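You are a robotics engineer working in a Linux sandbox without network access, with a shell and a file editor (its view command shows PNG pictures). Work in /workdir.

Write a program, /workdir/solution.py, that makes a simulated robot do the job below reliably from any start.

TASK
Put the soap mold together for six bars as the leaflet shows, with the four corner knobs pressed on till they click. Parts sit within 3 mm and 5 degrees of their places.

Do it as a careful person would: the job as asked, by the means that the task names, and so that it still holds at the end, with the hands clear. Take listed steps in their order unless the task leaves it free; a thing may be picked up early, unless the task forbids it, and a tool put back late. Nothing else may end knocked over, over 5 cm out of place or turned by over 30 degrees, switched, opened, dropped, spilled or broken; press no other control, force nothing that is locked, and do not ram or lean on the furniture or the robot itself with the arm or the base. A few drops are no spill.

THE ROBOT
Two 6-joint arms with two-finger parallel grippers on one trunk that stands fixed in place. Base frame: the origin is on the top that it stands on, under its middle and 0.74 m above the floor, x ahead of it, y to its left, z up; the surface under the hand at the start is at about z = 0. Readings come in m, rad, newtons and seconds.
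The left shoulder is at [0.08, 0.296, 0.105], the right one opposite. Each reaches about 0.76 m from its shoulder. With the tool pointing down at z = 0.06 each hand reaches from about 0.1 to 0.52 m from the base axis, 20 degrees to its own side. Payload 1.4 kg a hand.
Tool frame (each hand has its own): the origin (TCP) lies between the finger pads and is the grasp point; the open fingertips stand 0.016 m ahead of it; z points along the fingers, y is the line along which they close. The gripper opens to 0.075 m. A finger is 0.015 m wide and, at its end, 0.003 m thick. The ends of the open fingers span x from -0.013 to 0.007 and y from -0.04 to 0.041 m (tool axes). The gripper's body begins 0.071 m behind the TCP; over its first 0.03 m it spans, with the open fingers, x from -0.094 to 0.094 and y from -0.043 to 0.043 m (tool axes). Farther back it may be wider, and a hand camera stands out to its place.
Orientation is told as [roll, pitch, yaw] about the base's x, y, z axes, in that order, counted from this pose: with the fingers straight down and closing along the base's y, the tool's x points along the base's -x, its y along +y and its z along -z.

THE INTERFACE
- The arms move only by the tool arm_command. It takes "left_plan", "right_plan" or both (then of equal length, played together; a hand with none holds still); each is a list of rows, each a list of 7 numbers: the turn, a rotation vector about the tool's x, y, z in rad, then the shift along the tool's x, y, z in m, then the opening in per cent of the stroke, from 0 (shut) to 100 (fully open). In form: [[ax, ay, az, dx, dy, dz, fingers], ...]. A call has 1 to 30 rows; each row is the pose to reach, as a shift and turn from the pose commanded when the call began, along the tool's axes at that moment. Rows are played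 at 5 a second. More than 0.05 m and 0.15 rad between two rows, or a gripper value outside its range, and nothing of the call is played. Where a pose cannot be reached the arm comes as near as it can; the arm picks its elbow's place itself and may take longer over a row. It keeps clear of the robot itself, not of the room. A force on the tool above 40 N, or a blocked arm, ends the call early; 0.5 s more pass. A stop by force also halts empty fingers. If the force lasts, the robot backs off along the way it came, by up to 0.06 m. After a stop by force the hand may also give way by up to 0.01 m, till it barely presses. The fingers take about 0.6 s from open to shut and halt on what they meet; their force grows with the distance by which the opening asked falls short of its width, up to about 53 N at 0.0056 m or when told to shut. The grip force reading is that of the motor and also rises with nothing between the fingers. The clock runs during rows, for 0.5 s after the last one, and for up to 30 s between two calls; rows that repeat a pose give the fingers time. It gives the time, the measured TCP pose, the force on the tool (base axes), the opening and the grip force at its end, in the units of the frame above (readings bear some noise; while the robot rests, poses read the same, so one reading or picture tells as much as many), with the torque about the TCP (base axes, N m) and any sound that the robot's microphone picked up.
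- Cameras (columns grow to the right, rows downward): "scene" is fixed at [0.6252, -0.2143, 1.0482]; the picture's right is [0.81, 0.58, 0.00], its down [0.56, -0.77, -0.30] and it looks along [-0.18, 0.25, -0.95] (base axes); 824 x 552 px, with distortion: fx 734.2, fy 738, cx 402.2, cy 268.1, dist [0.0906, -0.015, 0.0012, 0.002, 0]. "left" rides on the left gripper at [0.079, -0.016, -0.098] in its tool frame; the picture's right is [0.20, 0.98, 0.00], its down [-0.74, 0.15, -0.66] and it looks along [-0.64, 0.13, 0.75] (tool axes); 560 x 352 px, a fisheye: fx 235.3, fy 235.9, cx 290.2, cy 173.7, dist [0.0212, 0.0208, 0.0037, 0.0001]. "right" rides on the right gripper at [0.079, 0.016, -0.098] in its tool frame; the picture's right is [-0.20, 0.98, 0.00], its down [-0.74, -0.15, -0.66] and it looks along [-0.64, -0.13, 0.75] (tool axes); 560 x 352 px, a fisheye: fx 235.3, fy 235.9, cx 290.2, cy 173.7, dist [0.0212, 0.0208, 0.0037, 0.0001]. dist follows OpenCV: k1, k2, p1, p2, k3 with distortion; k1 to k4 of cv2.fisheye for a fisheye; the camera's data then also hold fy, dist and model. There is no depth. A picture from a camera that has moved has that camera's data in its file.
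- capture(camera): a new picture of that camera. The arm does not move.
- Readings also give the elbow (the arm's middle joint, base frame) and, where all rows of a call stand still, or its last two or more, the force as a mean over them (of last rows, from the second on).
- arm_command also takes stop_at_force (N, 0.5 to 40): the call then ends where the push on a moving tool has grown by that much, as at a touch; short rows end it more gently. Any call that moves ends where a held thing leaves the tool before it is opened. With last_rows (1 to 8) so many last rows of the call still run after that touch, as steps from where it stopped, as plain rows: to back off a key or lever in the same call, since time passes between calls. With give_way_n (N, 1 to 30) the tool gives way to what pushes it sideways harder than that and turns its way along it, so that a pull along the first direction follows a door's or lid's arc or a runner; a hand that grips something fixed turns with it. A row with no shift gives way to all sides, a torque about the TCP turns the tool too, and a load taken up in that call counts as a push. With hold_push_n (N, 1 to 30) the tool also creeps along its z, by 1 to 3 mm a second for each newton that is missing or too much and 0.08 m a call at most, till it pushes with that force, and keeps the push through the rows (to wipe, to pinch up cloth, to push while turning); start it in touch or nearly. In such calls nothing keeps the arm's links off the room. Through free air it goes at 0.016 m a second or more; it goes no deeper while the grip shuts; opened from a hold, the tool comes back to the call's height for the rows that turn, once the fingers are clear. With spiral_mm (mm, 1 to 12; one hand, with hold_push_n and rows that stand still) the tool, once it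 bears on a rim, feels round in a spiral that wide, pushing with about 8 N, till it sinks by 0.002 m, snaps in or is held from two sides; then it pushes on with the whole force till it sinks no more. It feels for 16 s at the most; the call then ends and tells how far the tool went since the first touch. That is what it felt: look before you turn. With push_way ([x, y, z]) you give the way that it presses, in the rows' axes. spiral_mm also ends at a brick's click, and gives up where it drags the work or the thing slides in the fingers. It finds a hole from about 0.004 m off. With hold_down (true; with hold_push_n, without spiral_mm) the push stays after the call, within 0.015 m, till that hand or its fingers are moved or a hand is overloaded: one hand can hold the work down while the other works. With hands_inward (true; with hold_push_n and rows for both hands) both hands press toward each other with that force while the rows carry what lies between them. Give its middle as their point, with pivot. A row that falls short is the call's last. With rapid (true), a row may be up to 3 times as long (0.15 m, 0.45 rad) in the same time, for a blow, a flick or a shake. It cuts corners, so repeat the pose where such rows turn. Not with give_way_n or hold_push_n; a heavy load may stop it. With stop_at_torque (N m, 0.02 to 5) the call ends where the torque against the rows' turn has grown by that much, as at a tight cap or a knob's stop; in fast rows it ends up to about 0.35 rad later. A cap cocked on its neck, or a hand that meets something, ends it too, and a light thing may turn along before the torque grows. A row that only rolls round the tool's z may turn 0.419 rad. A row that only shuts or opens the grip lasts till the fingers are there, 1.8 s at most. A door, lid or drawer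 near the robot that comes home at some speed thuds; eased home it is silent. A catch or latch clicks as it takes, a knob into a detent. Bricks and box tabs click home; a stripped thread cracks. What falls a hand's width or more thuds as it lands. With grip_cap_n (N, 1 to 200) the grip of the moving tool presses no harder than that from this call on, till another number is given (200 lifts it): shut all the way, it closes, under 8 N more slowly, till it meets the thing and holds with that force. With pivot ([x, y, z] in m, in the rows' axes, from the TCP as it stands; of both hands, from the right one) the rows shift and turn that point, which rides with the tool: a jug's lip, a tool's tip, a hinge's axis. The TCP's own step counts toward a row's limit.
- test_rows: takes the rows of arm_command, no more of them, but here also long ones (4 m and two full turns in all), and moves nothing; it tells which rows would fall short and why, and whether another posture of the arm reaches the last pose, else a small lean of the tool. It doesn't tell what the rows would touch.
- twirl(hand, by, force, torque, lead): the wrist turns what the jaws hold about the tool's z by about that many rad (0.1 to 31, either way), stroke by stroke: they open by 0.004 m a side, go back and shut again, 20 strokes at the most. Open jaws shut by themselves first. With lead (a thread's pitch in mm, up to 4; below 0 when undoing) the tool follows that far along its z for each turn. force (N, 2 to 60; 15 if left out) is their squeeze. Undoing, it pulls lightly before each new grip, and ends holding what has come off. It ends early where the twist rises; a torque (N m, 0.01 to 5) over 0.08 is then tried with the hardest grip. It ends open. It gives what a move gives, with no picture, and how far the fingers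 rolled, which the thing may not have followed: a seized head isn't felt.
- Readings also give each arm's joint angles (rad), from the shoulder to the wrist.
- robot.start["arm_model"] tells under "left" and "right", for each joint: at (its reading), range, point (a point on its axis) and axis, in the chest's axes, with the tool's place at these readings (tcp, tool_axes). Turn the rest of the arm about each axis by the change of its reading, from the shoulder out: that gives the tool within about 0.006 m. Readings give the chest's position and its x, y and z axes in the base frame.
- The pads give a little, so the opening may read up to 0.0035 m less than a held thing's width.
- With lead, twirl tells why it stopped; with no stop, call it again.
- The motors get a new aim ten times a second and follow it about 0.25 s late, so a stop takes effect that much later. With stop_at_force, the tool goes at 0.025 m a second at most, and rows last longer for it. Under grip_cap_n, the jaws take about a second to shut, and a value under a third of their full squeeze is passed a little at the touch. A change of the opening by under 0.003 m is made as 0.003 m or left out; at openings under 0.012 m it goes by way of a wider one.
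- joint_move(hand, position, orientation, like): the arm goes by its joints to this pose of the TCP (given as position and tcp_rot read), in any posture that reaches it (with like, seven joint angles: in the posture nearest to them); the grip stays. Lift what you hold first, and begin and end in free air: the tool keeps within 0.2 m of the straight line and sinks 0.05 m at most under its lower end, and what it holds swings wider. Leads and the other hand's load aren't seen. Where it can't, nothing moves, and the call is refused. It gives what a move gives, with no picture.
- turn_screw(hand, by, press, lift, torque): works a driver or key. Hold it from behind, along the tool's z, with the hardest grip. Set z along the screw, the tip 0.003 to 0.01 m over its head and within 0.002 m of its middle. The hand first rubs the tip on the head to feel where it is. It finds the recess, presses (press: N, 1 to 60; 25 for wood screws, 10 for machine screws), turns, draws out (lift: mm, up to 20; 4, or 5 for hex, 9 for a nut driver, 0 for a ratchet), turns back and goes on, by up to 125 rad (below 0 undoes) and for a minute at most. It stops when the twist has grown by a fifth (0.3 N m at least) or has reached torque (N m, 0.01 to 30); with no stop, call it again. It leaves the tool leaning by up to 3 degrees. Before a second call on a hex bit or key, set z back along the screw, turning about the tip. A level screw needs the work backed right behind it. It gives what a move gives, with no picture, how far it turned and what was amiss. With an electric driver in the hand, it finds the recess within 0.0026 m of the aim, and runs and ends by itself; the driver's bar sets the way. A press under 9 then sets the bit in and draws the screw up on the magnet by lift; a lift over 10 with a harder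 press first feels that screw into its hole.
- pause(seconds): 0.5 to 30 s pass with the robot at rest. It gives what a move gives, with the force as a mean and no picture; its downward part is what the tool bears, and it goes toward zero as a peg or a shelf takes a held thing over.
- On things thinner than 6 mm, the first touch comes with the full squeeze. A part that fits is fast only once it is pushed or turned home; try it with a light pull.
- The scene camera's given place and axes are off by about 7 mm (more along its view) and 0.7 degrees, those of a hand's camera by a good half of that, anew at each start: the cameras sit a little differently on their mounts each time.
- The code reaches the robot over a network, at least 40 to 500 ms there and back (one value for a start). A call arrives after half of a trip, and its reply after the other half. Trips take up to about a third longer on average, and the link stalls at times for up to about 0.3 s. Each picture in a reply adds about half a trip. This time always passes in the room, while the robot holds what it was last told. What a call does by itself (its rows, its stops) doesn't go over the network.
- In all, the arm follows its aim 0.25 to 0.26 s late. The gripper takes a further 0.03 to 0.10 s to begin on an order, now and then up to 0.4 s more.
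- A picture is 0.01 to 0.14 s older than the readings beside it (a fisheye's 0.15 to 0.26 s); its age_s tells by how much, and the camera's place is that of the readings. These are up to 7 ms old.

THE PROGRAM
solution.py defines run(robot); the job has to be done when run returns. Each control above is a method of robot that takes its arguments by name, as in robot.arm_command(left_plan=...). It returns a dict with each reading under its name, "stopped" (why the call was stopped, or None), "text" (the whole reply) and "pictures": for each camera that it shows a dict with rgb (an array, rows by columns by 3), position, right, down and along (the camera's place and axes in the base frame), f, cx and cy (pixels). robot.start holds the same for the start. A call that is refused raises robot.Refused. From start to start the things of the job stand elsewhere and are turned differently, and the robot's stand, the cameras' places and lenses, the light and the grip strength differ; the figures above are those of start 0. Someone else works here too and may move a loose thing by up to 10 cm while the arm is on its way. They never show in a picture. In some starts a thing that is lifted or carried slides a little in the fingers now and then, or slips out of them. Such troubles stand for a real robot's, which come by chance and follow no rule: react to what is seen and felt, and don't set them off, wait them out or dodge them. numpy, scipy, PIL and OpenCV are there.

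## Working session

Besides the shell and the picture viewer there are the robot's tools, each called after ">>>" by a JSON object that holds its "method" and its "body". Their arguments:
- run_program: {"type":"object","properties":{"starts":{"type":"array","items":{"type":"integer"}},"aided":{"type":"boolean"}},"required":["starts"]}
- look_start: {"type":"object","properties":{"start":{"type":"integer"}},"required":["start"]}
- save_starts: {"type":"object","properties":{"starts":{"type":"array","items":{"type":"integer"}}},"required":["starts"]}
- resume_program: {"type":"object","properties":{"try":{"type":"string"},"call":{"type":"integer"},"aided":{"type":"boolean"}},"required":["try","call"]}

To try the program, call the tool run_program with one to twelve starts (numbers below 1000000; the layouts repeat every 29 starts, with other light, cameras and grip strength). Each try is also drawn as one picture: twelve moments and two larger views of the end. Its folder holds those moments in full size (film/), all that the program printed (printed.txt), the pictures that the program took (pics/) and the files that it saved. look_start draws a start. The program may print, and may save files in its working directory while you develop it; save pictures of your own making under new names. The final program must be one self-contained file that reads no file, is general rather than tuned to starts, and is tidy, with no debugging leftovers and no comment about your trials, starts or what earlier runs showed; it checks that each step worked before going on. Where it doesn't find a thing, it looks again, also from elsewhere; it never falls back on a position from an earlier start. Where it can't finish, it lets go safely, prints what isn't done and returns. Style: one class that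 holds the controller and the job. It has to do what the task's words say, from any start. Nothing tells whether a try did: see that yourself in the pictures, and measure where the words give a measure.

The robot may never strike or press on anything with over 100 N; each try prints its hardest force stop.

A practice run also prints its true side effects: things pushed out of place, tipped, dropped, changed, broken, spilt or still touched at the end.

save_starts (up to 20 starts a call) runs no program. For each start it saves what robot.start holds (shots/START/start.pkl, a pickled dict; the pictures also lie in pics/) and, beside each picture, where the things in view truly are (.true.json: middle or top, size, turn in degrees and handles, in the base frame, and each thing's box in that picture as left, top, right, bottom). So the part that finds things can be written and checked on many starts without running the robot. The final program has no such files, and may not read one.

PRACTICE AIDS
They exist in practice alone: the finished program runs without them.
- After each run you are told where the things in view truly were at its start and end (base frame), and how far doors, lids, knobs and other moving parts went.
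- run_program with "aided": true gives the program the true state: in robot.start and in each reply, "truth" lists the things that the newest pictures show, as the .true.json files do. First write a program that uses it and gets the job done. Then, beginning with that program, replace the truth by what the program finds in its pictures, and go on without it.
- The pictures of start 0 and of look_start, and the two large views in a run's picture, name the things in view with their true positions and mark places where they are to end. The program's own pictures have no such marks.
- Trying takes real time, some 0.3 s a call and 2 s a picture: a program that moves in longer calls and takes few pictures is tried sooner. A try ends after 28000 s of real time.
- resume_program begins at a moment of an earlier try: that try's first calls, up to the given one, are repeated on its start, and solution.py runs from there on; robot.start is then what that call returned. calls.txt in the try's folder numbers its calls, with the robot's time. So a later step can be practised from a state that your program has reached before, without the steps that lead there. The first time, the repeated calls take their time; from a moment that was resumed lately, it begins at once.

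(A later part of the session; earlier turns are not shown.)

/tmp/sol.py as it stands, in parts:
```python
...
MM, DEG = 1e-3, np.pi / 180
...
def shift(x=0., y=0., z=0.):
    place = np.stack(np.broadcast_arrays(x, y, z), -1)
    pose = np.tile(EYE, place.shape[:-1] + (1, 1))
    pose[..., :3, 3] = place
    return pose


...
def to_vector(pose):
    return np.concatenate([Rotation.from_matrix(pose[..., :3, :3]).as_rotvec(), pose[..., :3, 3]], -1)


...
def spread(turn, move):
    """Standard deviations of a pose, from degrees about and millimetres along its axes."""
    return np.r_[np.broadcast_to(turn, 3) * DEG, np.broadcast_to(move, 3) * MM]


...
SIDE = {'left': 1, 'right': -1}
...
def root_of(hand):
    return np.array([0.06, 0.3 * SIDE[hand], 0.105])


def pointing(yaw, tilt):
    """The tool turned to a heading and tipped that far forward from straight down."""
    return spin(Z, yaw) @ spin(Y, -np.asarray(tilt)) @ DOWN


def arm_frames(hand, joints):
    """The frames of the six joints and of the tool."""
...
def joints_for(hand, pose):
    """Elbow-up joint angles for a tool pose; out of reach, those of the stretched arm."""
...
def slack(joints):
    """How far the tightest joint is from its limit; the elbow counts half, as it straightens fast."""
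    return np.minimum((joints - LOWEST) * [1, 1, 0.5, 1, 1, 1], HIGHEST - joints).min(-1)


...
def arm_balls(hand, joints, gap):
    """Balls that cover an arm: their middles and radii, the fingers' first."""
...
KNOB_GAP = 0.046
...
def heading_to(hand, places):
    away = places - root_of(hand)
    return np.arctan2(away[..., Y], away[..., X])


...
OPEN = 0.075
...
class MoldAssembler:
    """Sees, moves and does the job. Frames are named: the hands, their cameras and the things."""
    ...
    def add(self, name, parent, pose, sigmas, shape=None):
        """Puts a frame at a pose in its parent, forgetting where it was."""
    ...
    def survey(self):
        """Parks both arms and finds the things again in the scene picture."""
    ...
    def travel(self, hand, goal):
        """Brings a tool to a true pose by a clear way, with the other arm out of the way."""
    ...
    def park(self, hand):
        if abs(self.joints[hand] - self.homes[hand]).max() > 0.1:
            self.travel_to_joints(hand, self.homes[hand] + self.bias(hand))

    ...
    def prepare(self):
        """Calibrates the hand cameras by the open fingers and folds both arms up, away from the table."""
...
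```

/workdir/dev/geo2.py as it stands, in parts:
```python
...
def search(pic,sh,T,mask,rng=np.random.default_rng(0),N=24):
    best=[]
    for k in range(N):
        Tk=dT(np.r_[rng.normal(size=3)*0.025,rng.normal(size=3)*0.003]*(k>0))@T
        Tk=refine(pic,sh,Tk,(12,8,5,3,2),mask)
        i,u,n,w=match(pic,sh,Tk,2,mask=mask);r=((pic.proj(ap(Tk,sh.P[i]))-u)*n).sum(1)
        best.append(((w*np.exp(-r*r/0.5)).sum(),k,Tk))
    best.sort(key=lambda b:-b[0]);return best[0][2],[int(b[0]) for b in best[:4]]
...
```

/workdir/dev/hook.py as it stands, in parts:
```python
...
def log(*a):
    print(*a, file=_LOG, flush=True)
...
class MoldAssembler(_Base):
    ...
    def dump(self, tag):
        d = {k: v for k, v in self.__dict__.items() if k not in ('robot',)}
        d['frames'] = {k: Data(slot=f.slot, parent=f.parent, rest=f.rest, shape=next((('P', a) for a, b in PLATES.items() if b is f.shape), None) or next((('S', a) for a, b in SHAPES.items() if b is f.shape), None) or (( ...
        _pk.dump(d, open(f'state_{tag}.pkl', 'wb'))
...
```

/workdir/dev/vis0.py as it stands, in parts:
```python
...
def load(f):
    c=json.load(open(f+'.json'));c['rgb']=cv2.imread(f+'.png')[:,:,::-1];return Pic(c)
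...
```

```bash
cd /workdir; cat dev/build.sh; cat > dev/ex7.py <<'EOF'
def run(robot):
    import json
    m = MoldAssembler(robot)
    m.prepare()
    m.survey()
    out = []
    rnd = np.random.default_rng(1)
    log(robot.start['arm_model'])
    for hand in ('right', 'left'):
        s = SIDE[hand]
        start = shift(0.27, -0.05 * s, 0.2) @ pointing(-0.9 * s, 0.4)
        m.opening[hand] = 100 * KNOB_GAP / OPEN
        m.travel(hand, start)
        n = 0
        while n < 500:
            p = np.array([rnd.uniform(-0.08, 0.22), -s * rnd.uniform(-0.25, 0.3), rnd.choice([0.02, 0.07, rnd.uniform(0.02, 0.3)])])
            tool = shift(*p) @ pointing(heading_to(hand, p) + rnd.uniform(-1.8, 1.8), rnd.uniform(-35, 50) * DEG)
            j = joints_for(hand, tool)
            if slack(j) < 0.03: continue
            mid, rad = arm_balls(hand, j, KNOB_GAP)
            other = 'left' if hand == 'right' else 'right'
            om, orad = arm_balls(other, m.joints[other], OPEN)
            trunk = (norm(mid[:, :2], axis=1) - rad - 0.05).min()
            apart = (norm(mid[:, None] - om, axis=2) - orad - rad[:, None]).min()
            root = (np.maximum(norm(mid[:, :2] - root_of(other)[:2], axis=1) - 0.05, mid[:, 2] - 0.15) - rad).min()
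            if not -0.005 < min(trunk, apart - 0.02, root) < 0.06: continue
            way = arm_frames(hand, np.linspace(m.joints[hand], j, 13)[1:])[:, 6]
            rows = np.c_[to_vector(inv(m.command[hand]) @ way), np.full(len(way), m.opening[hand])]
            try:
                text = robot.test_rows(**{hand + '_plan': rows.tolist()})['text']
            except robot.Refused as e:
                text = 'REFUSED ' + str(e)
            out.append((hand, m.joints[hand].tolist(), j.tolist(), m.joints[other].tolist(), text))
            n += 1
        json.dump(out, open('probe.json', 'w'))
        m.park(hand)
EOF
dev/build.sh dev/ex7.py
```

```text
#!/bin/bash
cd /workdir
if [ "$1" = final ]; then cat src/[a-e]_*.py > solution.py; else cat src/[a-e]_*.py dev/hook.py $1 > solution.py; fi
python3 -m py_compile solution.py && wc -l solution.py
1888 solution.py
```

>>> {"method": "run_program", "body": {"starts": [3], "aided": true}}

```text
start 3: the program ran to its end; ended at 553 s after 1011 calls; force stops 0; side effects: none; picture: runs/018_start3/film.png
truly, at the start (base frame, m): soap mold base middle [0.486, 0.03, 0.042], turned -173.0 degrees; long mold wall middle [0.78, 0.02, 0.035], turned 12.0 degrees; short mold wall middle [0.153, 0.138, 0.035], turned 90.0 degrees; cross divider middle [0.257, 0.138, 0.045], turned 90.0 degrees; long mold wall middle [0.765, 0.088, 0.035], turned 12.0 degrees; short mold wall middle [0.205, 0.138, 0.035], turned 90.0 degrees; cross divider middle [0.309, 0.138, 0.045], turned 90.0 degrees; long divider middle [0.751, 0.157, 0.035], turned 12.0 degrees; corner knob middle [0.094, 0.158, 0.009], turned 162.0 degrees; corner knob middle [0.101, 0.077, 0.014], turned -115.0 degrees; corner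 knob middle [0.122, 0.009, 0.019], turned -9.0 degrees; corner knob middle [0.309, 0.028, 0.019], turned 0.0 degrees; soap mold leaflet middle [0.521, 0.348, 0.133], turned 0.0 degrees; parts board middle [0.225, 0.093, 0.012], turned 0.0 degrees; parts board middle [0.766, 0.084, 0.012], turned 12.0 degrees
truly, at the end (base frame, m): soap mold base middle [0.486, 0.03, 0.042], turned -173.0 degrees; long mold wall middle [0.78, 0.02, 0.035], turned 12.0 degrees; short mold wall middle [0.153, 0.138, 0.035], turned 90.0 degrees; cross divider middle [0.257, 0.138, 0.045], turned 90.0 degrees; long mold wall middle [0.765, 0.088, 0.035], turned 12.0 degrees; short mold wall middle [0.205, 0.138, 0.035], turned 90.0 degrees; cross divider middle [0.309, 0.138, 0.045], turned 90.0 degrees; long divider middle [0.751, 0.157, 0.035], turned 12.0 degrees; corner knob middle [0.094, 0.158, 0.009], turned 162.0 degrees; corner knob middle [0.101, 0.077, 0.014], turned -115.0 degrees; corner knob middle [0.122, 0.009, 0.019], turned -9.0 degrees; corner knob middle [0.309, 0.028, 0.019], turned 0.0 degrees; parts board middle [0.225, 0.093, 0.012], turned 0.0 degrees; soap mold leaflet middle [0.521, 0.348, 0.133], turned 0.0 degrees
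```

```bash
cd /workdir; python3 - <<'EOF'
import json,collections,re
d=json.load(open('runs/018_start3/probe.json'))
print(len(d))
c=collections.Counter((x[0],tuple(sorted(set(re.findall(r"would meet [a-z' ]+|joint[a-z ]+|out of reach",x[4]))))) for x in d)
print(c)
seen=set()
for x in d:
    k=tuple(sorted(set(re.findall(r"would meet [a-z' ]+",x[4]))))
    if k not in seen: seen.add(k);print(x[4][:700]);print()
EOF
```

```text
1000
Counter({('left', ()): 368, ('right', ()): 354, ('right', ("would meet the robot's body",)): 135, ('left', ("would meet the robot's body",)): 126, ('right', ('would meet the other arm',)): 11, ('left', ('would meet the other arm',)): 6})
right hand would fall short: row 8, 9, 10, 11, 12 (row 8: the arm would meet the robot's body; short by 0.016 m and 0.087 rad; no clear posture reaches the last pose from here; it does with the tool turned by [0.227, -0.14, 0.052] rad about the base axes)

every row is in reach

right hand would fall short: row 12 (row 12: the arm would meet the other arm; short by 0.024 m and 0.122 rad; no clear posture reaches the last pose from here; it does with the tool turned by [0.122, 0.227, 0.0] rad about the base axes)
```

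```bash
cd /workdir/dev; export OMP_NUM_THREADS=1 OPENBLAS_NUM_THREADS=1; cat > p1.py <<'EOF'
from lib import *
import re
d=json.load(open('/workdir/runs/018_start3/probe.json'))
S=[]
for hand,j0,j1,jo,text in d:
    way=np.linspace(j0,j1,13)[1:]
    mm=re.search(r"\(row (\d+): the arm would meet (the robot's body|the other arm)",text)
    if 'REFUSED' in text or ('fall short' in text and not mm): continue
    k=int(mm.group(1))-1 if mm else 12
    for i in range(max(k-2,0),k): S.append((hand,way[i],np.array(jo),0))
    if mm: S.append((hand,way[k],np.array(jo),1 if 'body' in mm.group(2) else 2))
if __name__=='__main__':
  rows=[]
  for hand,j,jo,lab in S:
    other='left' if hand=='right' else 'right'
    mid,rad=arm_balls(hand,j,KNOB_GAP);om,orad=arm_balls(other,jo,OPEN)
    t=norm(mid[:,:2],axis=1)-rad
    ap=(norm(mid[:,None]-om,axis=2)-orad-rad[:,None])
    root=(np.maximum(norm(mid[:,:2]-root_of(other)[:2],axis=1),0)-rad+np.maximum(mid[:,2]-0.2,0)*9)
    i=t.argmin();a=np.unravel_index(ap.argmin(),ap.shape)
    rows.append((lab,t.min(),i,mid[i,2],ap.min(),a[0],a[1],root.min(),np.arctan2(mid[i,1],mid[i,0])/DEG))
  R=np.array(rows)
  for i in np.unique(R[:,2]):
    s=R[R[:,2]==i];ok=s[s[:,0]==0];bad=s[s[:,0]==1]
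    print(int(i),len(ok),len(bad),'ok min',np.sort(ok[:,1])[:4].round(3),'bad max',np.sort(bad[:,1])[::-1][:6].round(3),bad[np.argsort(-bad[:,1])[:6],3].round(2))
  print(R[R[:,0]==2][:,[4,5,6,7]])
  ok=R[R[:,0]==0];print(ok[np.argsort(ok[:,4])[:10]][:,[4,5,6,7]])
EOF
python3 p1.py
```

```text
0 1 0 ok min [0.088] bad max [] []
6 1 0 ok min [0.061] bad max [] []
7 13 2 ok min [-0.013 -0.001  0.005  0.009] bad max [-0.01  -0.013] [0.2  0.16]
8 32 1 ok min [0.014 0.026 0.038 0.045] bad max [0.019] [0.16]
9 2 0 ok min [0.098 0.099] bad max [] []
15 1 0 ok min [0.032] bad max [] []
16 15 3 ok min [-0.008 -0.005 -0.004  0.006] bad max [-0.005 -0.005 -0.01 ] [0.17 0.16 0.16]
17 37 6 ok min [0.005 0.01  0.023 0.023] bad max [ 0.017  0.017  0.015  0.015  0.007 -0.011] [0.12 0.11 0.14 0.11 0.14 0.16]
18 285 36 ok min [-0.024 -0.018 -0.017 -0.014] bad max [0.1   0.1   0.098 0.098 0.093 0.084] [0.12 0.11 0.19 0.15 0.13 0.1 ]
19 242 52 ok min [-0.009 -0.009 -0.007 -0.005] bad max [0.107 0.104 0.103 0.103 0.101 0.098] [0.18 0.12 0.13 0.14 0.12 0.11]
20 78 19 ok min [-0.021 -0.012 -0.01  -0.006] bad max [ 0.035  0.002  0.001 -0.004 -0.006 -0.006] [0.17 0.19 0.18 0.18 0.2  0.21]
21 94 21 ok min [-0.022 -0.019 -0.01  -0.008] bad max [ 0.027  0.005  0.     0.    -0.005 -0.006] [0.15 0.2  0.19 0.22 0.23 0.2 ]
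22 379 1 ok min [-0.014  0.013  0.018  0.021] bad max [0.049] [0.05]
23 10 1 ok min [0.004 0.016 0.018 0.02 ] bad max [-0.004] [0.19]
24 0 18 ok min [] bad max [-0.008 -0.008 -0.009 -0.009 -0.01  -0.01 ] [0.24 0.28 0.26 0.26 0.29 0.28]
25 34 15 ok min [-0.038 -0.024 -0.023 -0.017] bad max [-0.004 -0.015 -0.016 -0.019 -0.019 -0.022] [0.25 0.25 0.27 0.26 0.29 0.28]
26 136 45 ok min [-0.038 -0.017 -0.017 -0.015] bad max [0.108 0.107 0.104 0.104 0.095 0.094] [0.22 0.29 0.22 0.24 0.21 0.28]
27 48 4 ok min [0.055 0.072 0.076 0.077] bad max [0.106 0.087 0.086 0.062] [0.24 0.27 0.27 0.24]
28 329 18 ok min [0.047 0.048 0.048 0.049] bad max [0.092 0.079 0.078 0.078 0.078 0.064] [0.31 0.32 0.33 0.32 0.31 0.29]
29 169 9 ok min [-0.015 -0.013  0.046  0.046] bad max [0.079 0.068 0.061 0.058 0.051 0.048] [0.33 0.33 0.31 0.31 0.33 0.32]
30 94 10 ok min [-0.026 -0.02  -0.016 -0.012] bad max [ 0.007  0.002  0.002  0.    -0.005 -0.011] [0.3  0.34 0.35 0.34 0.34 0.35]
[[ 0.079 18.    31.     0.055]
 [ 0.043 18.     2.     0.134]
 [ 0.054 25.     0.     0.176]
 [ 0.051 25.     4.     0.186]
 [ 0.062 26.    22.     0.054]
 [ 0.054 25.     6.     0.174]
 [ 0.09  26.     2.     0.066]
 [ 0.041 26.     8.     0.164]
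 [ 0.045 26.     8.     0.166]
 [ 0.052 25.     0.     0.171]
 [ 0.044 26.     8.     0.164]
 [ 0.057 18.    31.     0.047]
 [ 0.082 25.    31.     0.064]
 [ 0.038 18.    31.     0.045]
 [ 0.028 19.    31.     0.028]
 [ 0.067 26.    22.     0.056]
 [ 0.071 19.    31.     0.058]]
[[ 0.029 18.    31.     0.059]
 [ 0.036 19.    22.     0.266]
 [ 0.036 19.    31.     0.074]
 [ 0.037 19.    31.     0.05 ]
 [ 0.041 18.     2.     0.151]
 [ 0.041 19.    22.     0.25 ]
 [ 0.042 18.     0.     0.167]
 [ 0.042 18.    31.     0.049]
 [ 0.042 18.    31.     0.067]
 [ 0.045 26.    22.     0.083]]
```

```bash
cd /workdir/dev; export OMP_NUM_THREADS=1 OPENBLAS_NUM_THREADS=1; cat > p2.py <<'EOF'
from p1 import *
xs,ys,zs=np.arange(-0.25,0.3,0.005),np.arange(-0.4,0.4,0.005),[0.05,0.1,0.15,0.2,0.25,0.3,0.35,0.42]
G=np.stack(np.meshgrid(xs,ys,indexing='ij'),-1)
ims=[]
B=[(arm_balls(h,j,KNOB_GAP),lab) for h,j,jo,lab in S]
for z in zs:
    okd=np.full(G.shape[:2],9.);bad=np.zeros(G.shape[:2])
    for (mid,rad),lab in B:
        near=abs(mid[:,2]-z)<rad+0.03
        if not near.any():continue
        dist=(np.sqrt(((G[:,:,None]-mid[near,:2])**2).sum(-1)+(mid[near,2]-z)**2)-rad[near]).min(-1)
        if lab==0: okd=np.minimum(okd,dist)
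        elif lab==1: bad+=dist<0.02
    im=np.zeros(G.shape[:2]+(3,),np.uint8)
    im[...,1]=(okd<0)*120+(okd<0.02)*60;im[...,2]=np.clip(bad*15,0,255)*(okd>0)
    im=cv2.resize(im[::-1,::-1],None,fx=3,fy=3,interpolation=cv2.INTER_NEAREST)
    px=lambda x,y:(int((0.4-y)/0.005*3),int((0.3-x)/0.005*3))
    for p in ((0,0),(0.06,0.3),(0.06,-0.3)): cv2.circle(im,px(*p),30,(255,255,255),1)
    cv2.putText(im,str(z),(5,20),0,0.6,(255,255,255));ims.append(im)
cv2.imwrite('/tmp/a.png',np.vstack([np.hstack(ims[:4]),np.hstack(ims[4:])]))
EOF
python3 p2.py
```

```text
(no output)
```

View /tmp/a.png

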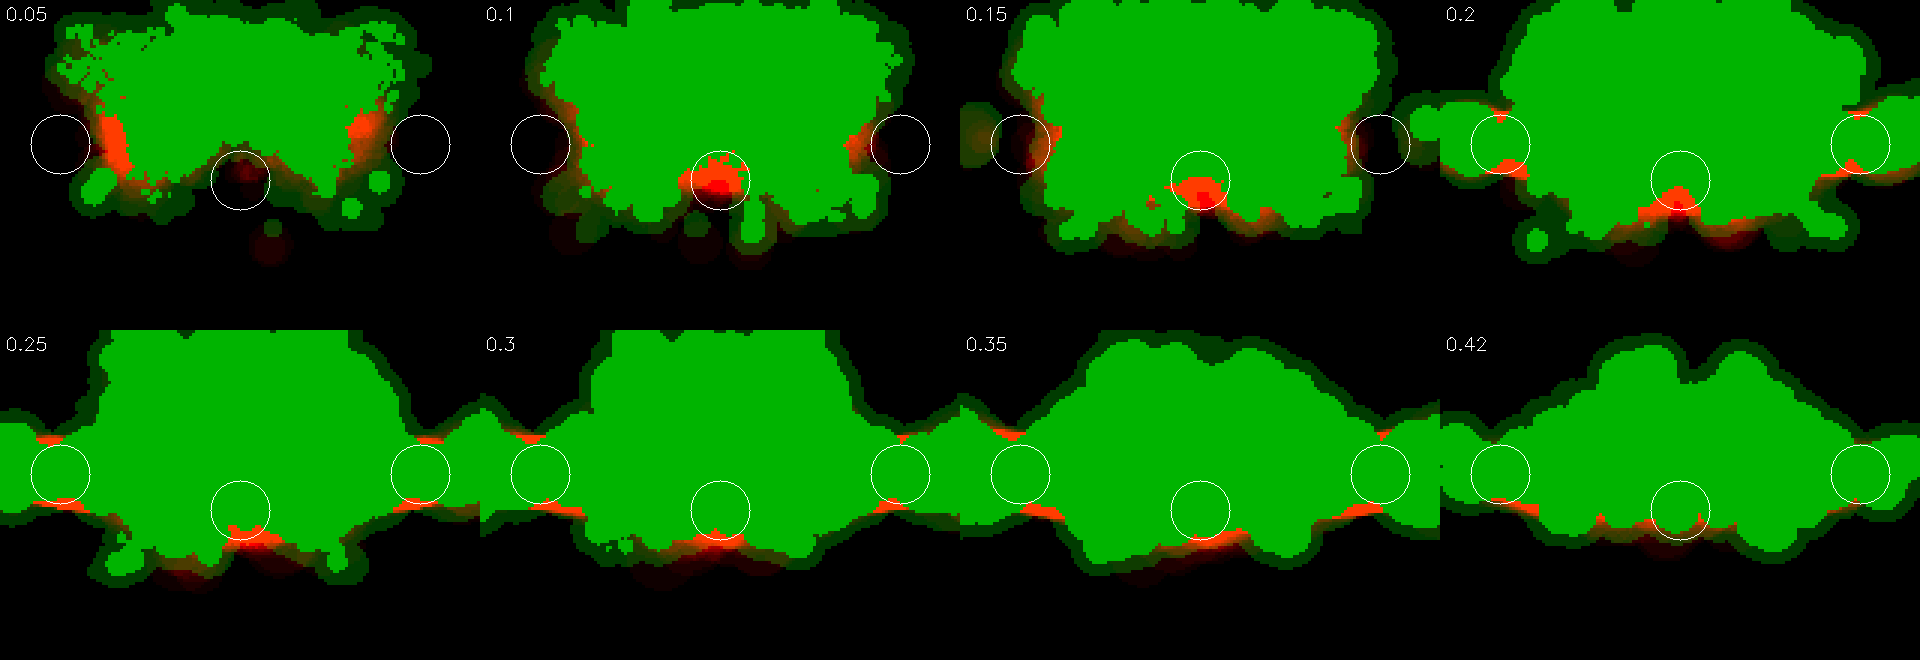

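```bash
cd /workdir/dev; export OMP_NUM_THREADS=1 OPENBLAS_NUM_THREADS=1; cat > p3.py <<'EOF'
from p1 import *
M=np.array([arm_balls(h,j,KNOB_GAP)[0]*[1,-SIDE[h],1] for h,j,jo,lab in S]);rad=arm_balls('left',S[0][1],KNOB_GAP)[1]
O=np.array([arm_balls('left' if h=='right' else 'right',jo,OPEN)[0]*[1,-SIDE[h],1] for h,j,jo,lab in S])
lab=np.array([s[3] for s in S])
def pole(x0,sl): return (np.hypot(M[...,0]-x0-sl*M[...,2],M[...,1])-rad)
best=[]
near=(pole(0,-0.2).min(1)<0.05)&(M[...,1].max(1)<0.17)
for x0 in np.arange(-0.02,0.04,0.005):
  for sl in np.arange(-0.4,0.01,0.025):
    d=pole(x0,sl).min(1);b=np.sort(d[near&(lab==1)])[-3];best.append(((d[(lab==0)]<b).sum(),x0,sl,b,d[near&(lab==1)].max()))
print(sorted(best)[:4]);_,x0,sl,b,_=sorted(best)[0]
dp=pole(x0,sl).min(1)
rest=(lab>0)&(dp>b+0.005)
root=np.hypot(M[...,0]-0.06,M[...,1]-0.3)-rad
ap=(norm(M[:,:,None]-O[:,None],axis=-1)-rad-rad[:,None]).min(2)
for i in np.flatnonzero(rest):
    k=root[i].argmin();a=ap[i].argmin()
    print(lab[i],round(dp[i],3),'root',k,round(root[i,k],3),M[i,k],'arm',a,round(ap[i,a],3))
ok=np.flatnonzero(lab==0)
print('ok')
for i in ok[np.argsort(root[ok].min(1))[:25]]:
    k=root[i].argmin();print(k,round(root[i,k],3),M[i,k],round(ap[i].min(),3))
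EOF
python3 p3.py
```

```text
[(np.int64(115), np.float64(0.015000000000000003), np.float64(-0.4), np.float64(0.06057161537979744), np.float64(0.06773084355544917)), (np.int64(117), np.float64(3.469446951953614e-18), np.float64(-0.375), np.float64(0.0694799810227667), np.float64(0.07701571069574709)), (np.int64(117), np.float64(0.0050000000000000044), np.float64(-0.375), np.float64(0.06542811970252384), np.float64(0.07294874673507801)), (np.int64(117), np.float64(0.010000000000000005), np.float64(-0.375), np.float64(0.06148854609783076), np.float64(0.06896906435473633))]
1 0.12 root 19 0.349 [ 0.098 -0.075  0.111] arm 26 0.318
1 0.116 root 19 0.345 [ 0.112 -0.069  0.131] arm 19 0.331
2 0.164 root 18 0.055 [0.105 0.231 0.129] arm 18 0.079
1 0.117 root 26 0.344 [ 0.122 -0.081  0.239] arm 26 0.289
1 0.117 root 19 0.357 [ 0.06  -0.085  0.181] arm 19 0.329
1 0.074 root 18 0.339 [ 0.064 -0.067  0.153] arm 18 0.316
2 0.222 root 19 0.117 [0.151 0.188 0.301] arm 18 0.043
1 0.103 root 26 0.357 [ 0.021 -0.097  0.286] arm 26 0.322
1 0.176 root 18 0.067 [0.132 0.238 0.129] arm 19 0.088
1 0.083 root 18 0.369 [-0.004 -0.092  0.203] arm 18 0.333
1 0.145 root 18 0.075 [0.054 0.197 0.176] arm 18 0.056
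1 0.127 root 18 0.083 [0.036 0.192 0.178] arm 18 0.056
1 0.106 root 26 0.377 [ 0.015 -0.116  0.283] arm 26 0.342
1 0.161 root 18 0.043 [0.082 0.232 0.177] arm 18 0.041
2 0.222 root 19 0.172 [0.238 0.208 0.241] arm 25 0.054
1 0.103 root 26 0.369 [ 0.026 -0.11   0.211] arm 26 0.337
2 0.21 root 19 0.159 [0.209 0.187 0.255] arm 25 0.051
1 0.149 root 21 0.059 [0.139 0.262 0.096] arm 25 0.075
1 0.084 root 26 0.349 [ 0.054 -0.091  0.245] arm 26 0.318
1 0.156 root 22 0.091 [0.076 0.188 0.041] arm 26 0.091
1 0.122 root 19 0.362 [ 0.067 -0.09   0.178] arm 19 0.335
2 0.158 root 19 0.054 [0.14  0.282 0.181] arm 26 0.062
1 0.117 root 18 0.401 [ 0.012 -0.126  0.187] arm 18 0.367
1 0.173 root 18 0.075 [0.12  0.216 0.131] arm 18 0.096
1 0.121 root 19 0.391 [ 0.058 -0.119  0.119] arm 19 0.372
1 0.14 root 17 0.069 [0.089 0.221 0.102] arm 26 0.04
1 0.118 root 19 0.371 [ 0.066 -0.099  0.141] arm 19 0.349
1 0.154 root 17 0.095 [0.105 0.2   0.061] arm 22 0.087
1 0.179 root 19 0.056 [0.105 0.229 0.13 ] arm 19 0.079
1 0.125 root 16 0.093 [0.086 0.195 0.076] arm 26 0.07
1 0.094 root 18 0.352 [ 0.089 -0.079  0.13 ] arm 18 0.336
1 0.118 root 18 0.368 [ 0.119 -0.092  0.113] arm 26 0.34
1 0.127 root 26 0.35 [ 0.089 -0.091  0.263] arm 26 0.297
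1 0.145 root 25 0.072 [0.137 0.216 0.183] arm 26 0.073
1 0.074 root 26 0.338 [ 0.064 -0.08   0.241] arm 26 0.307
1 0.135 root 19 0.391 [ 0.063 -0.119  0.18 ] arm 19 0.364
1 0.079 root 18 0.358 [ 0.018 -0.084  0.183] arm 18 0.326
1 0.118 root 18 0.074 [0.075 0.199 0.13 ] arm 18 0.083
2 0.2 root 19 0.172 [0.227 0.19  0.258] arm 25 0.054
2 0.173 root 19 0.066 [0.125 0.231 0.128] arm 26 0.09
2 0.197 root 21 0.163 [0.199 0.169 0.207] arm 26 0.041
1 0.089 root 26 0.375 [ 0.046 -0.116  0.269] arm 26 0.334
1 0.158 root 21 0.068 [0.142 0.251 0.107] arm 25 0.077
1 0.101 root 26 0.356 [ 0.033 -0.097  0.233] arm 26 0.324
1 0.118 root 18 0.082 [0.096 0.196 0.13 ] arm 18 0.095
1 0.182 root 22 0.086 [0.081 0.194 0.164] arm 22 0.08
2 0.197 root 21 0.161 [0.206 0.18  0.202] arm 26 0.045
2 0.219 root 19 0.17 [0.241 0.22  0.239] arm 25 0.052
1 0.122 root 19 0.064 [0.12  0.23  0.144] arm 19 0.082
2 0.207 root 19 0.151 [0.21  0.203 0.231] arm 26 0.044
1 0.105 root 26 0.317 [ 0.093 -0.058  0.264] arm 26 0.286
1 0.149 root 20 0.081 [0.115 0.205 0.105] arm 25 0.075
1 0.1 root 26 0.355 [ 0.045 -0.097  0.286] arm 26 0.319
1 0.139 root 19 0.043 [0.061 0.229 0.181] arm 19 0.023
1 0.174 root 18 0.063 [0.091 0.214 0.18 ] arm 18 0.052
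1 0.114 root 19 0.371 [ 0.077 -0.099  0.145] arm 19 0.341
1 0.144 root 8 0.079 [0.065 0.206 0.103] arm 22 0.043
1 0.084 root 26 0.347 [ 0.047 -0.089  0.253] arm 26 0.309
2 0.151 root 18 0.047 [0.132 0.28  0.179] arm 18 0.057
1 0.068 root 26 0.323 [ 0.003 -0.06   0.292] arm 26 0.276
1 0.092 root 26 0.346 [ 0.082 -0.087  0.235] arm 26 0.31
1 0.139 root 18 0.065 [0.097 0.215 0.122] arm 18 0.083
2 0.161 root 18 0.064 [0.15  0.283 0.147] arm 25 0.082
2 0.158 root 18 0.045 [0.092 0.234 0.186] arm 18 0.038
1 0.111 root 18 0.398 [ 0.029 -0.124  0.119] arm 18 0.366
1 0.106 root 18 0.072 [0.12  0.219 0.13 ] arm 18 0.089
1 0.092 root 18 0.381 [ 0.031 -0.107  0.095] arm 26 0.348
1 0.086 root 26 0.363 [ 0.049 -0.105  0.265] arm 26 0.326
1 0.087 root 19 0.344 [ 0.075 -0.072  0.18 ] arm 19 0.309
1 0.097 root 26 0.353 [ 0.079 -0.094  0.242] arm 26 0.317
1 0.132 root 26 0.344 [ 0.108 -0.083  0.277] arm 26 0.311
1 0.166 root 19 0.081 [0.114 0.205 0.129] arm 19 0.094
1 0.113 root 19 0.392 [ 0.038 -0.12   0.138] arm 19 0.358
1 0.119 root 18 0.078 [0.099 0.202 0.158] arm 18 0.074
1 0.099 root 19 0.378 [ 0.066 -0.106  0.176] arm 18 0.336
1 0.125 root 19 0.39 [ 0.056 -0.118  0.141] arm 19 0.357
2 0.144 root 19 0.028 [0.088 0.251 0.177] arm 19 0.028
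1 0.105 root 18 0.402 [ 0.011 -0.127  0.109] arm 18 0.371
1 0.107 root 26 0.365 [ 0.041 -0.106  0.282] arm 26 0.328
1 0.12 root 19 0.386 [ 0.046 -0.114  0.156] arm 19 0.35
1 0.089 root 19 0.371 [ 0.011 -0.096  0.189] arm 19 0.327
1 0.169 root 22 0.088 [0.107 0.201 0.062] arm 26 0.093
1 0.097 root 26 0.38 [ 0.037 -0.122  0.248] arm 26 0.34
2 0.14 root 19 0.056 [0.111 0.232 0.113] arm 26 0.067
1 0.111 root 18 0.385 [ 0.056 -0.113  0.149] arm 18 0.351
1 0.108 root 18 0.341 [ 0.101 -0.067  0.13 ] arm 18 0.317
1 0.136 root 20 0.075 [0.111 0.21  0.129] arm 26 0.057
1 0.114 root 26 0.347 [ 0.12  -0.084  0.219] arm 26 0.315
2 0.152 root 19 0.058 [0.084 0.217 0.128] arm 19 0.071
1 0.121 root 19 0.381 [ 0.07  -0.109  0.118] arm 19 0.354
1 0.133 root 26 0.411 [ 0.003 -0.149  0.286] arm 26 0.364
1 0.103 root 19 0.374 [ 0.057 -0.102  0.232] arm 19 0.335
1 0.15 root 26 0.387 [ 0.077 -0.129  0.22 ] arm 26 0.35
1 0.104 root 19 0.37 [ 0.067 -0.097  0.185] arm 19 0.333
1 0.091 root 19 0.369 [ 0.043 -0.096  0.156] arm 19 0.332
1 0.121 root 18 0.055 [0.126 0.25  0.125] arm 25 0.063
1 0.102 root 26 0.337 [ 0.048 -0.079  0.244] arm 26 0.298
1 0.136 root 22 0.058 [0.073 0.221 0.06 ] arm 26 0.068
1 0.116 root 26 0.342 [ 0.111 -0.08   0.215] arm 26 0.309
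1 0.096 root 26 0.365 [ 0.017 -0.105  0.297] arm 26 0.322
ok
19 0.049 [0.112 0.244 0.189] 0.042
19 0.05 [0.084 0.226 0.19 ] 0.037
18 0.054 [0.14  0.285 0.18 ] 0.061
18 0.055 [0.129 0.253 0.24 ] 0.058
22 0.055 [0.085 0.227 0.078] 0.052
18 0.056 [0.047 0.217 0.211] 0.029
20 0.057 [0.117 0.236 0.103] 0.058
19 0.058 [0.116 0.234 0.159] 0.069
18 0.058 [0.072 0.214 0.218] 0.042
18 0.059 [0.111 0.229 0.196] 0.053
18 0.059 [0.106 0.226 0.188] 0.053
18 0.061 [0.089 0.216 0.196] 0.046
19 0.064 [0.107 0.221 0.199] 0.055
22 0.064 [0.081 0.216 0.077] 0.068
19 0.066 [0.103 0.217 0.179] 0.064
18 0.067 [0.149 0.268 0.192] 0.065
19 0.068 [0.075 0.206 0.127] 0.056
19 0.068 [0.088 0.208 0.175] 0.056
19 0.068 [0.122 0.226 0.145] 0.084
18 0.069 [0.084 0.206 0.111] 0.073
19 0.069 [0.102 0.212 0.171] 0.07
19 0.07 [0.099 0.211 0.168] 0.064
19 0.07 [0.052 0.202 0.223] 0.036
19 0.07 [0.108 0.214 0.142] 0.075
19 0.071 [0.113 0.217 0.163] 0.077
```

```bash
cd /workdir/dev; export OMP_NUM_THREADS=1 OPENBLAS_NUM_THREADS=1; cat > p4.py <<'EOF'
from p1 import *
M=np.array([arm_balls(h,j,KNOB_GAP)[0]*[1,-SIDE[h],1] for h,j,jo,lab in S]);rad=arm_balls('left',S[0][1],KNOB_GAP)[1]
O=np.array([arm_balls('left' if h=='right' else 'right',jo,OPEN)[0]*[1,-SIDE[h],1] for h,j,jo,lab in S])
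J=np.array([s[1] for s in S]);lab=np.array([s[3] for s in S])
def cap(P,a,b):
    a,b=np.array(a),np.array(b);t=np.clip((P-a)@(b-a)/((b-a)@(b-a)),0,1);return norm(P-a-t[...,None]*(b-a),axis=-1)
own=(cap(M,(0.06,-0.3,0),(0.06,-0.3,0.105))-rad)[:,:25]
oth=(cap(M,(0.06,0.3,0),(0.06,0.3,0.105))-rad)
ap=(norm(M[:,:,None]-O[:,None],axis=-1)-rad-rad[:,None]).min(2)
ownside=(lab==1)&(M[...,1].max(1)<0.03)
print('own bad',np.sort(own[ownside].min(1)).round(3));print('own ok',np.sort(own[lab==0].min(1))[:30].round(3))
from itertools import product
res=[]
for x0,sl in product(np.arange(-0.01,0.03,0.01),np.arange(-0.4,0.01,0.05)):
    dp=(cap(M,(x0,0,0),(x0+sl*0.6,0,0.6))-rad).min(1)
    for rp,ro,rr,ra in product(np.arange(0.02,0.08,0.005),np.arange(0.05,0.1,0.01),np.arange(0.05,0.1,0.01),(0.04,0.05,0.06)):
        c=np.min([dp-rp,own.min(1)-ro,oth.min(1)-rr,ap.min(1)-ra],0)
        res.append((5*(c[lab>0]>0).sum()+(c[lab==0]<0).sum(),(c[lab>0]>0).sum(),(c[lab==0]<0).sum(),x0,sl,rp,ro,rr,ra))
res=np.array(sorted(res));print((lab>0).sum(),(lab==0).sum());print(res[:8])
_,_,_,x0,sl,rp,ro,rr,ra=res[0];dp=(cap(M,(x0,0,0),(x0+sl*0.6,0,0.6))-rad).min(1);c=np.min([dp-rp,own.min(1)-ro,oth.min(1)-rr,ap.min(1)-ra],0)
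for i in np.flatnonzero((lab>0)&(c>0)): print(lab[i],np.array([dp[i],own[i].min(),oth[i].min(),ap[i].min()]),J[i])
EOF
python3 p4.py
```

```text
own bad [0.035 0.042 0.045 0.045 0.046 0.046 0.047 0.048 0.053 0.053 0.054 0.055 0.055 0.056 0.057 0.057 0.058 0.058 0.059 0.059 0.06  0.06  0.061 0.061 0.061 0.062 0.064 0.065
 0.065 0.068 0.07  0.073 0.075 0.076 0.076 0.076 0.076 0.077 0.078 0.079 0.08  0.08  0.082 0.082 0.084 0.086 0.088 0.089 0.09  0.09  0.09  0.093 0.094 0.096 0.109 0.114
 0.115 0.116 0.117 0.123 0.126 0.131 0.133 0.134 0.139 0.143 0.143 0.144 0.144 0.146 0.146 0.15  0.151 0.151 0.152 0.155 0.157 0.157 0.157 0.163 0.163 0.164 0.166 0.166
 0.168 0.169 0.169 0.17  0.174 0.175 0.177 0.177 0.179 0.18  0.181 0.181 0.188 0.188 0.188 0.188 0.189 0.189 0.19  0.19  0.194 0.195 0.2   0.202 0.203 0.204 0.206 0.206
 0.208 0.209 0.21  0.21  0.215 0.216 0.217 0.217 0.219 0.22  0.227 0.231 0.232 0.236 0.236 0.247 0.252 0.257 0.257]
own ok [0.061 0.063 0.064 0.064 0.065 0.068 0.068 0.069 0.069 0.07  0.07  0.07  0.071 0.071 0.072 0.074 0.074 0.074 0.075 0.076 0.076 0.076 0.076 0.077 0.077 0.077 0.078 0.079
 0.08  0.08 ]
278 2000
[[315.     29.    170.     -0.01   -0.35    0.065   0.09    0.08    0.05 ]
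 [316.     23.    201.     -0.01   -0.35    0.065   0.09    0.09    0.05 ]
 [320.     27.    185.      0.01   -0.35    0.05    0.09    0.08    0.05 ]
 [320.     36.    140.     -0.01   -0.35    0.065   0.08    0.08    0.05 ]
 [321.     21.    216.      0.01   -0.35    0.05    0.09    0.09    0.05 ]
 [321.     29.    176.      0.     -0.3     0.05    0.09    0.08    0.05 ]
 [321.     30.    171.     -0.01   -0.35    0.065   0.08    0.09    0.05 ]
 [322.     23.    207.     -0.01   -0.35    0.065   0.09    0.08    0.06 ]]
1 [0.152 0.405 0.086 0.056] [ 1.479  0.728  1.039  1.259 -0.418 -1.294]
1 [0.134 0.394 0.087 0.056] [ 1.483  0.615  1.322  0.932 -0.732 -1.175]
1 [0.068 0.093 0.306 0.287] [ 1.54  -0.121  2.289  0.91  -0.007 -0.317]
2 [0.22  0.385 0.193 0.054] [ 1.166  0.692  0.92   0.981 -0.117 -0.121]
2 [0.207 0.357 0.199 0.051] [ 1.21   0.754  0.667  1.382 -0.049 -0.159]
1 [0.156 0.45  0.091 0.091] [1.432 0.837 1.124 0.897 0.688 1.14 ]
1 [0.164 0.417 0.095 0.087] [ 1.342  0.905  0.996  1.288 -0.232  1.366]
1 [0.129 0.406 0.093 0.07 ] [ 1.435  0.853  0.999  1.31  -0.141  1.125]
1 [0.071 0.188 0.325 0.274] [ 1.848 -0.239  2.091  1.147  0.544  1.144]
1 [0.085 0.109 0.351 0.307] [ 1.553 -0.069  2.408  1.028 -0.135  0.531]
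1 [0.068 0.217 0.261 0.209] [ 1.501  0.056  1.806  1.219 -0.406 -1.021]
2 [0.202 0.372 0.195 0.054] [1.238 0.67  0.832 1.234 0.146 0.321]
1 [0.11  0.09  0.375 0.324] [ 1.705 -0.109  2.48   1.073  0.32  -0.651]
1 [0.131 0.344 0.085 0.095] [ 1.457  0.512  1.683  0.374 -0.346 -0.484]
1 [0.182 0.435 0.091 0.08 ] [ 1.239  1.02   0.837  1.339 -0.521  1.29 ]
2 [0.216 0.399 0.184 0.052] [ 1.188  0.684  0.974  0.854 -0.029  0.003]
1 [0.071 0.257 0.273 0.244] [-1.368  0.136  2.126  0.676 -0.717 -1.21 ]
1 [0.149 0.437 0.081 0.075] [-1.461  0.852  1.02   1.106 -0.358 -1.13 ]
1 [0.068 0.17  0.332 0.285] [-1.85  -0.164  2.141  1.218 -0.481 -1.622]
1 [0.073 0.19  0.343 0.274] [-1.966 -0.289  2.01   1.223 -0.641 -1.078]
1 [0.078 0.133 0.334 0.276] [-1.803 -0.052  2.173  1.302 -0.302  0.528]
1 [0.102 0.096 0.364 0.31 ] [-1.469 -0.076  2.444  1.052  0.165 -0.521]
1 [0.107 0.09  0.373 0.317] [-1.476 -0.123  2.454  1.099  0.221 -0.549]
1 [0.176 0.422 0.084 0.094] [-1.316  0.776  1.271  0.898  0.84   1.309]
1 [0.073 0.143 0.337 0.299] [-1.767 -0.163  2.219  1.191 -0.25   0.951]
1 [0.13  0.352 0.09  0.074] [-1.423  0.5    1.606  0.372  0.102  0.106]
1 [0.065 0.202 0.296 0.221] [-1.606 -0.096  1.808  1.229  0.2    0.796]
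1 [0.168 0.421 0.088 0.093] [-1.34   0.905  0.946  1.358 -0.557 -1.698]
1 [0.072 0.094 0.332 0.301] [-1.508 -0.529  2.768  0.172  0.037  0.041]
```

```bash
cd /workdir/dev; export OMP_NUM_THREADS=1 OPENBLAS_NUM_THREADS=1; cat > s1.py <<'EOF'
from lib import *
for d in sorted(sum((glob.glob(f'/workdir/runs/{r}_*') for r in sys.argv[1:]),[])):
    worst={}
    for f in sorted(glob.glob(d+'/state_*.pkl')):
        s=pickle.load(open(f,'rb'))
        for k,fr in s['frames'].items():
            if fr.parent in SIDE and fr.shape is not None:
                v=s['state'][fr.slot]/spread(1,1)
                if abs(v).max()>abs(worst.get(k,(0,np.zeros(6)))[1]).max(): worst[k]=(f[-7:-4],v)
    print(os.path.basename(d),len(worst),' | '.join(f'{k} #{n} {v.round(0)}' for k,(n,v) in worst.items() if abs(v).max()>4.5))
EOF
python3 s1.py 013 014 015 016 017
```

```text
013_start0 0 
013_start13 3 
013_start2 1 
013_start4 0 
013_start9 1 
014_start0 0 
014_start13 0 
014_start19 0 
014_start22 10 
014_start27 1 
014_start3 10 long wall 0 #104 [ 0.  2.  0. -6.  1. -3.] | long wall 1 #161 [ 0.  4.  0. -9.  1. 11.]
014_start4 11 long wall 1 #056 [-0.  1.  0. -5. -0. -1.] | long wall 0 #098 [-0.  0.  0. -9. -0.  1.]
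014_start9 0 
015_start0 0 
016_start0 1 
016_start12 2 long divider 2 #037 [-5. -0.  3. -0. -1. -3.]
016_start13 1 
016_start19 1 
016_start28 1 
016_start9 2 
017_start0 11 
017_start12 6 
017_start13 11 
017_start19 10 
017_start22 11 
017_start25 7 
017_start27 9 
017_start28 5 long divider 2 #234 [ 3. -9. -0. -1.  1. -1.]
017_start3 10 
017_start9 11 
```

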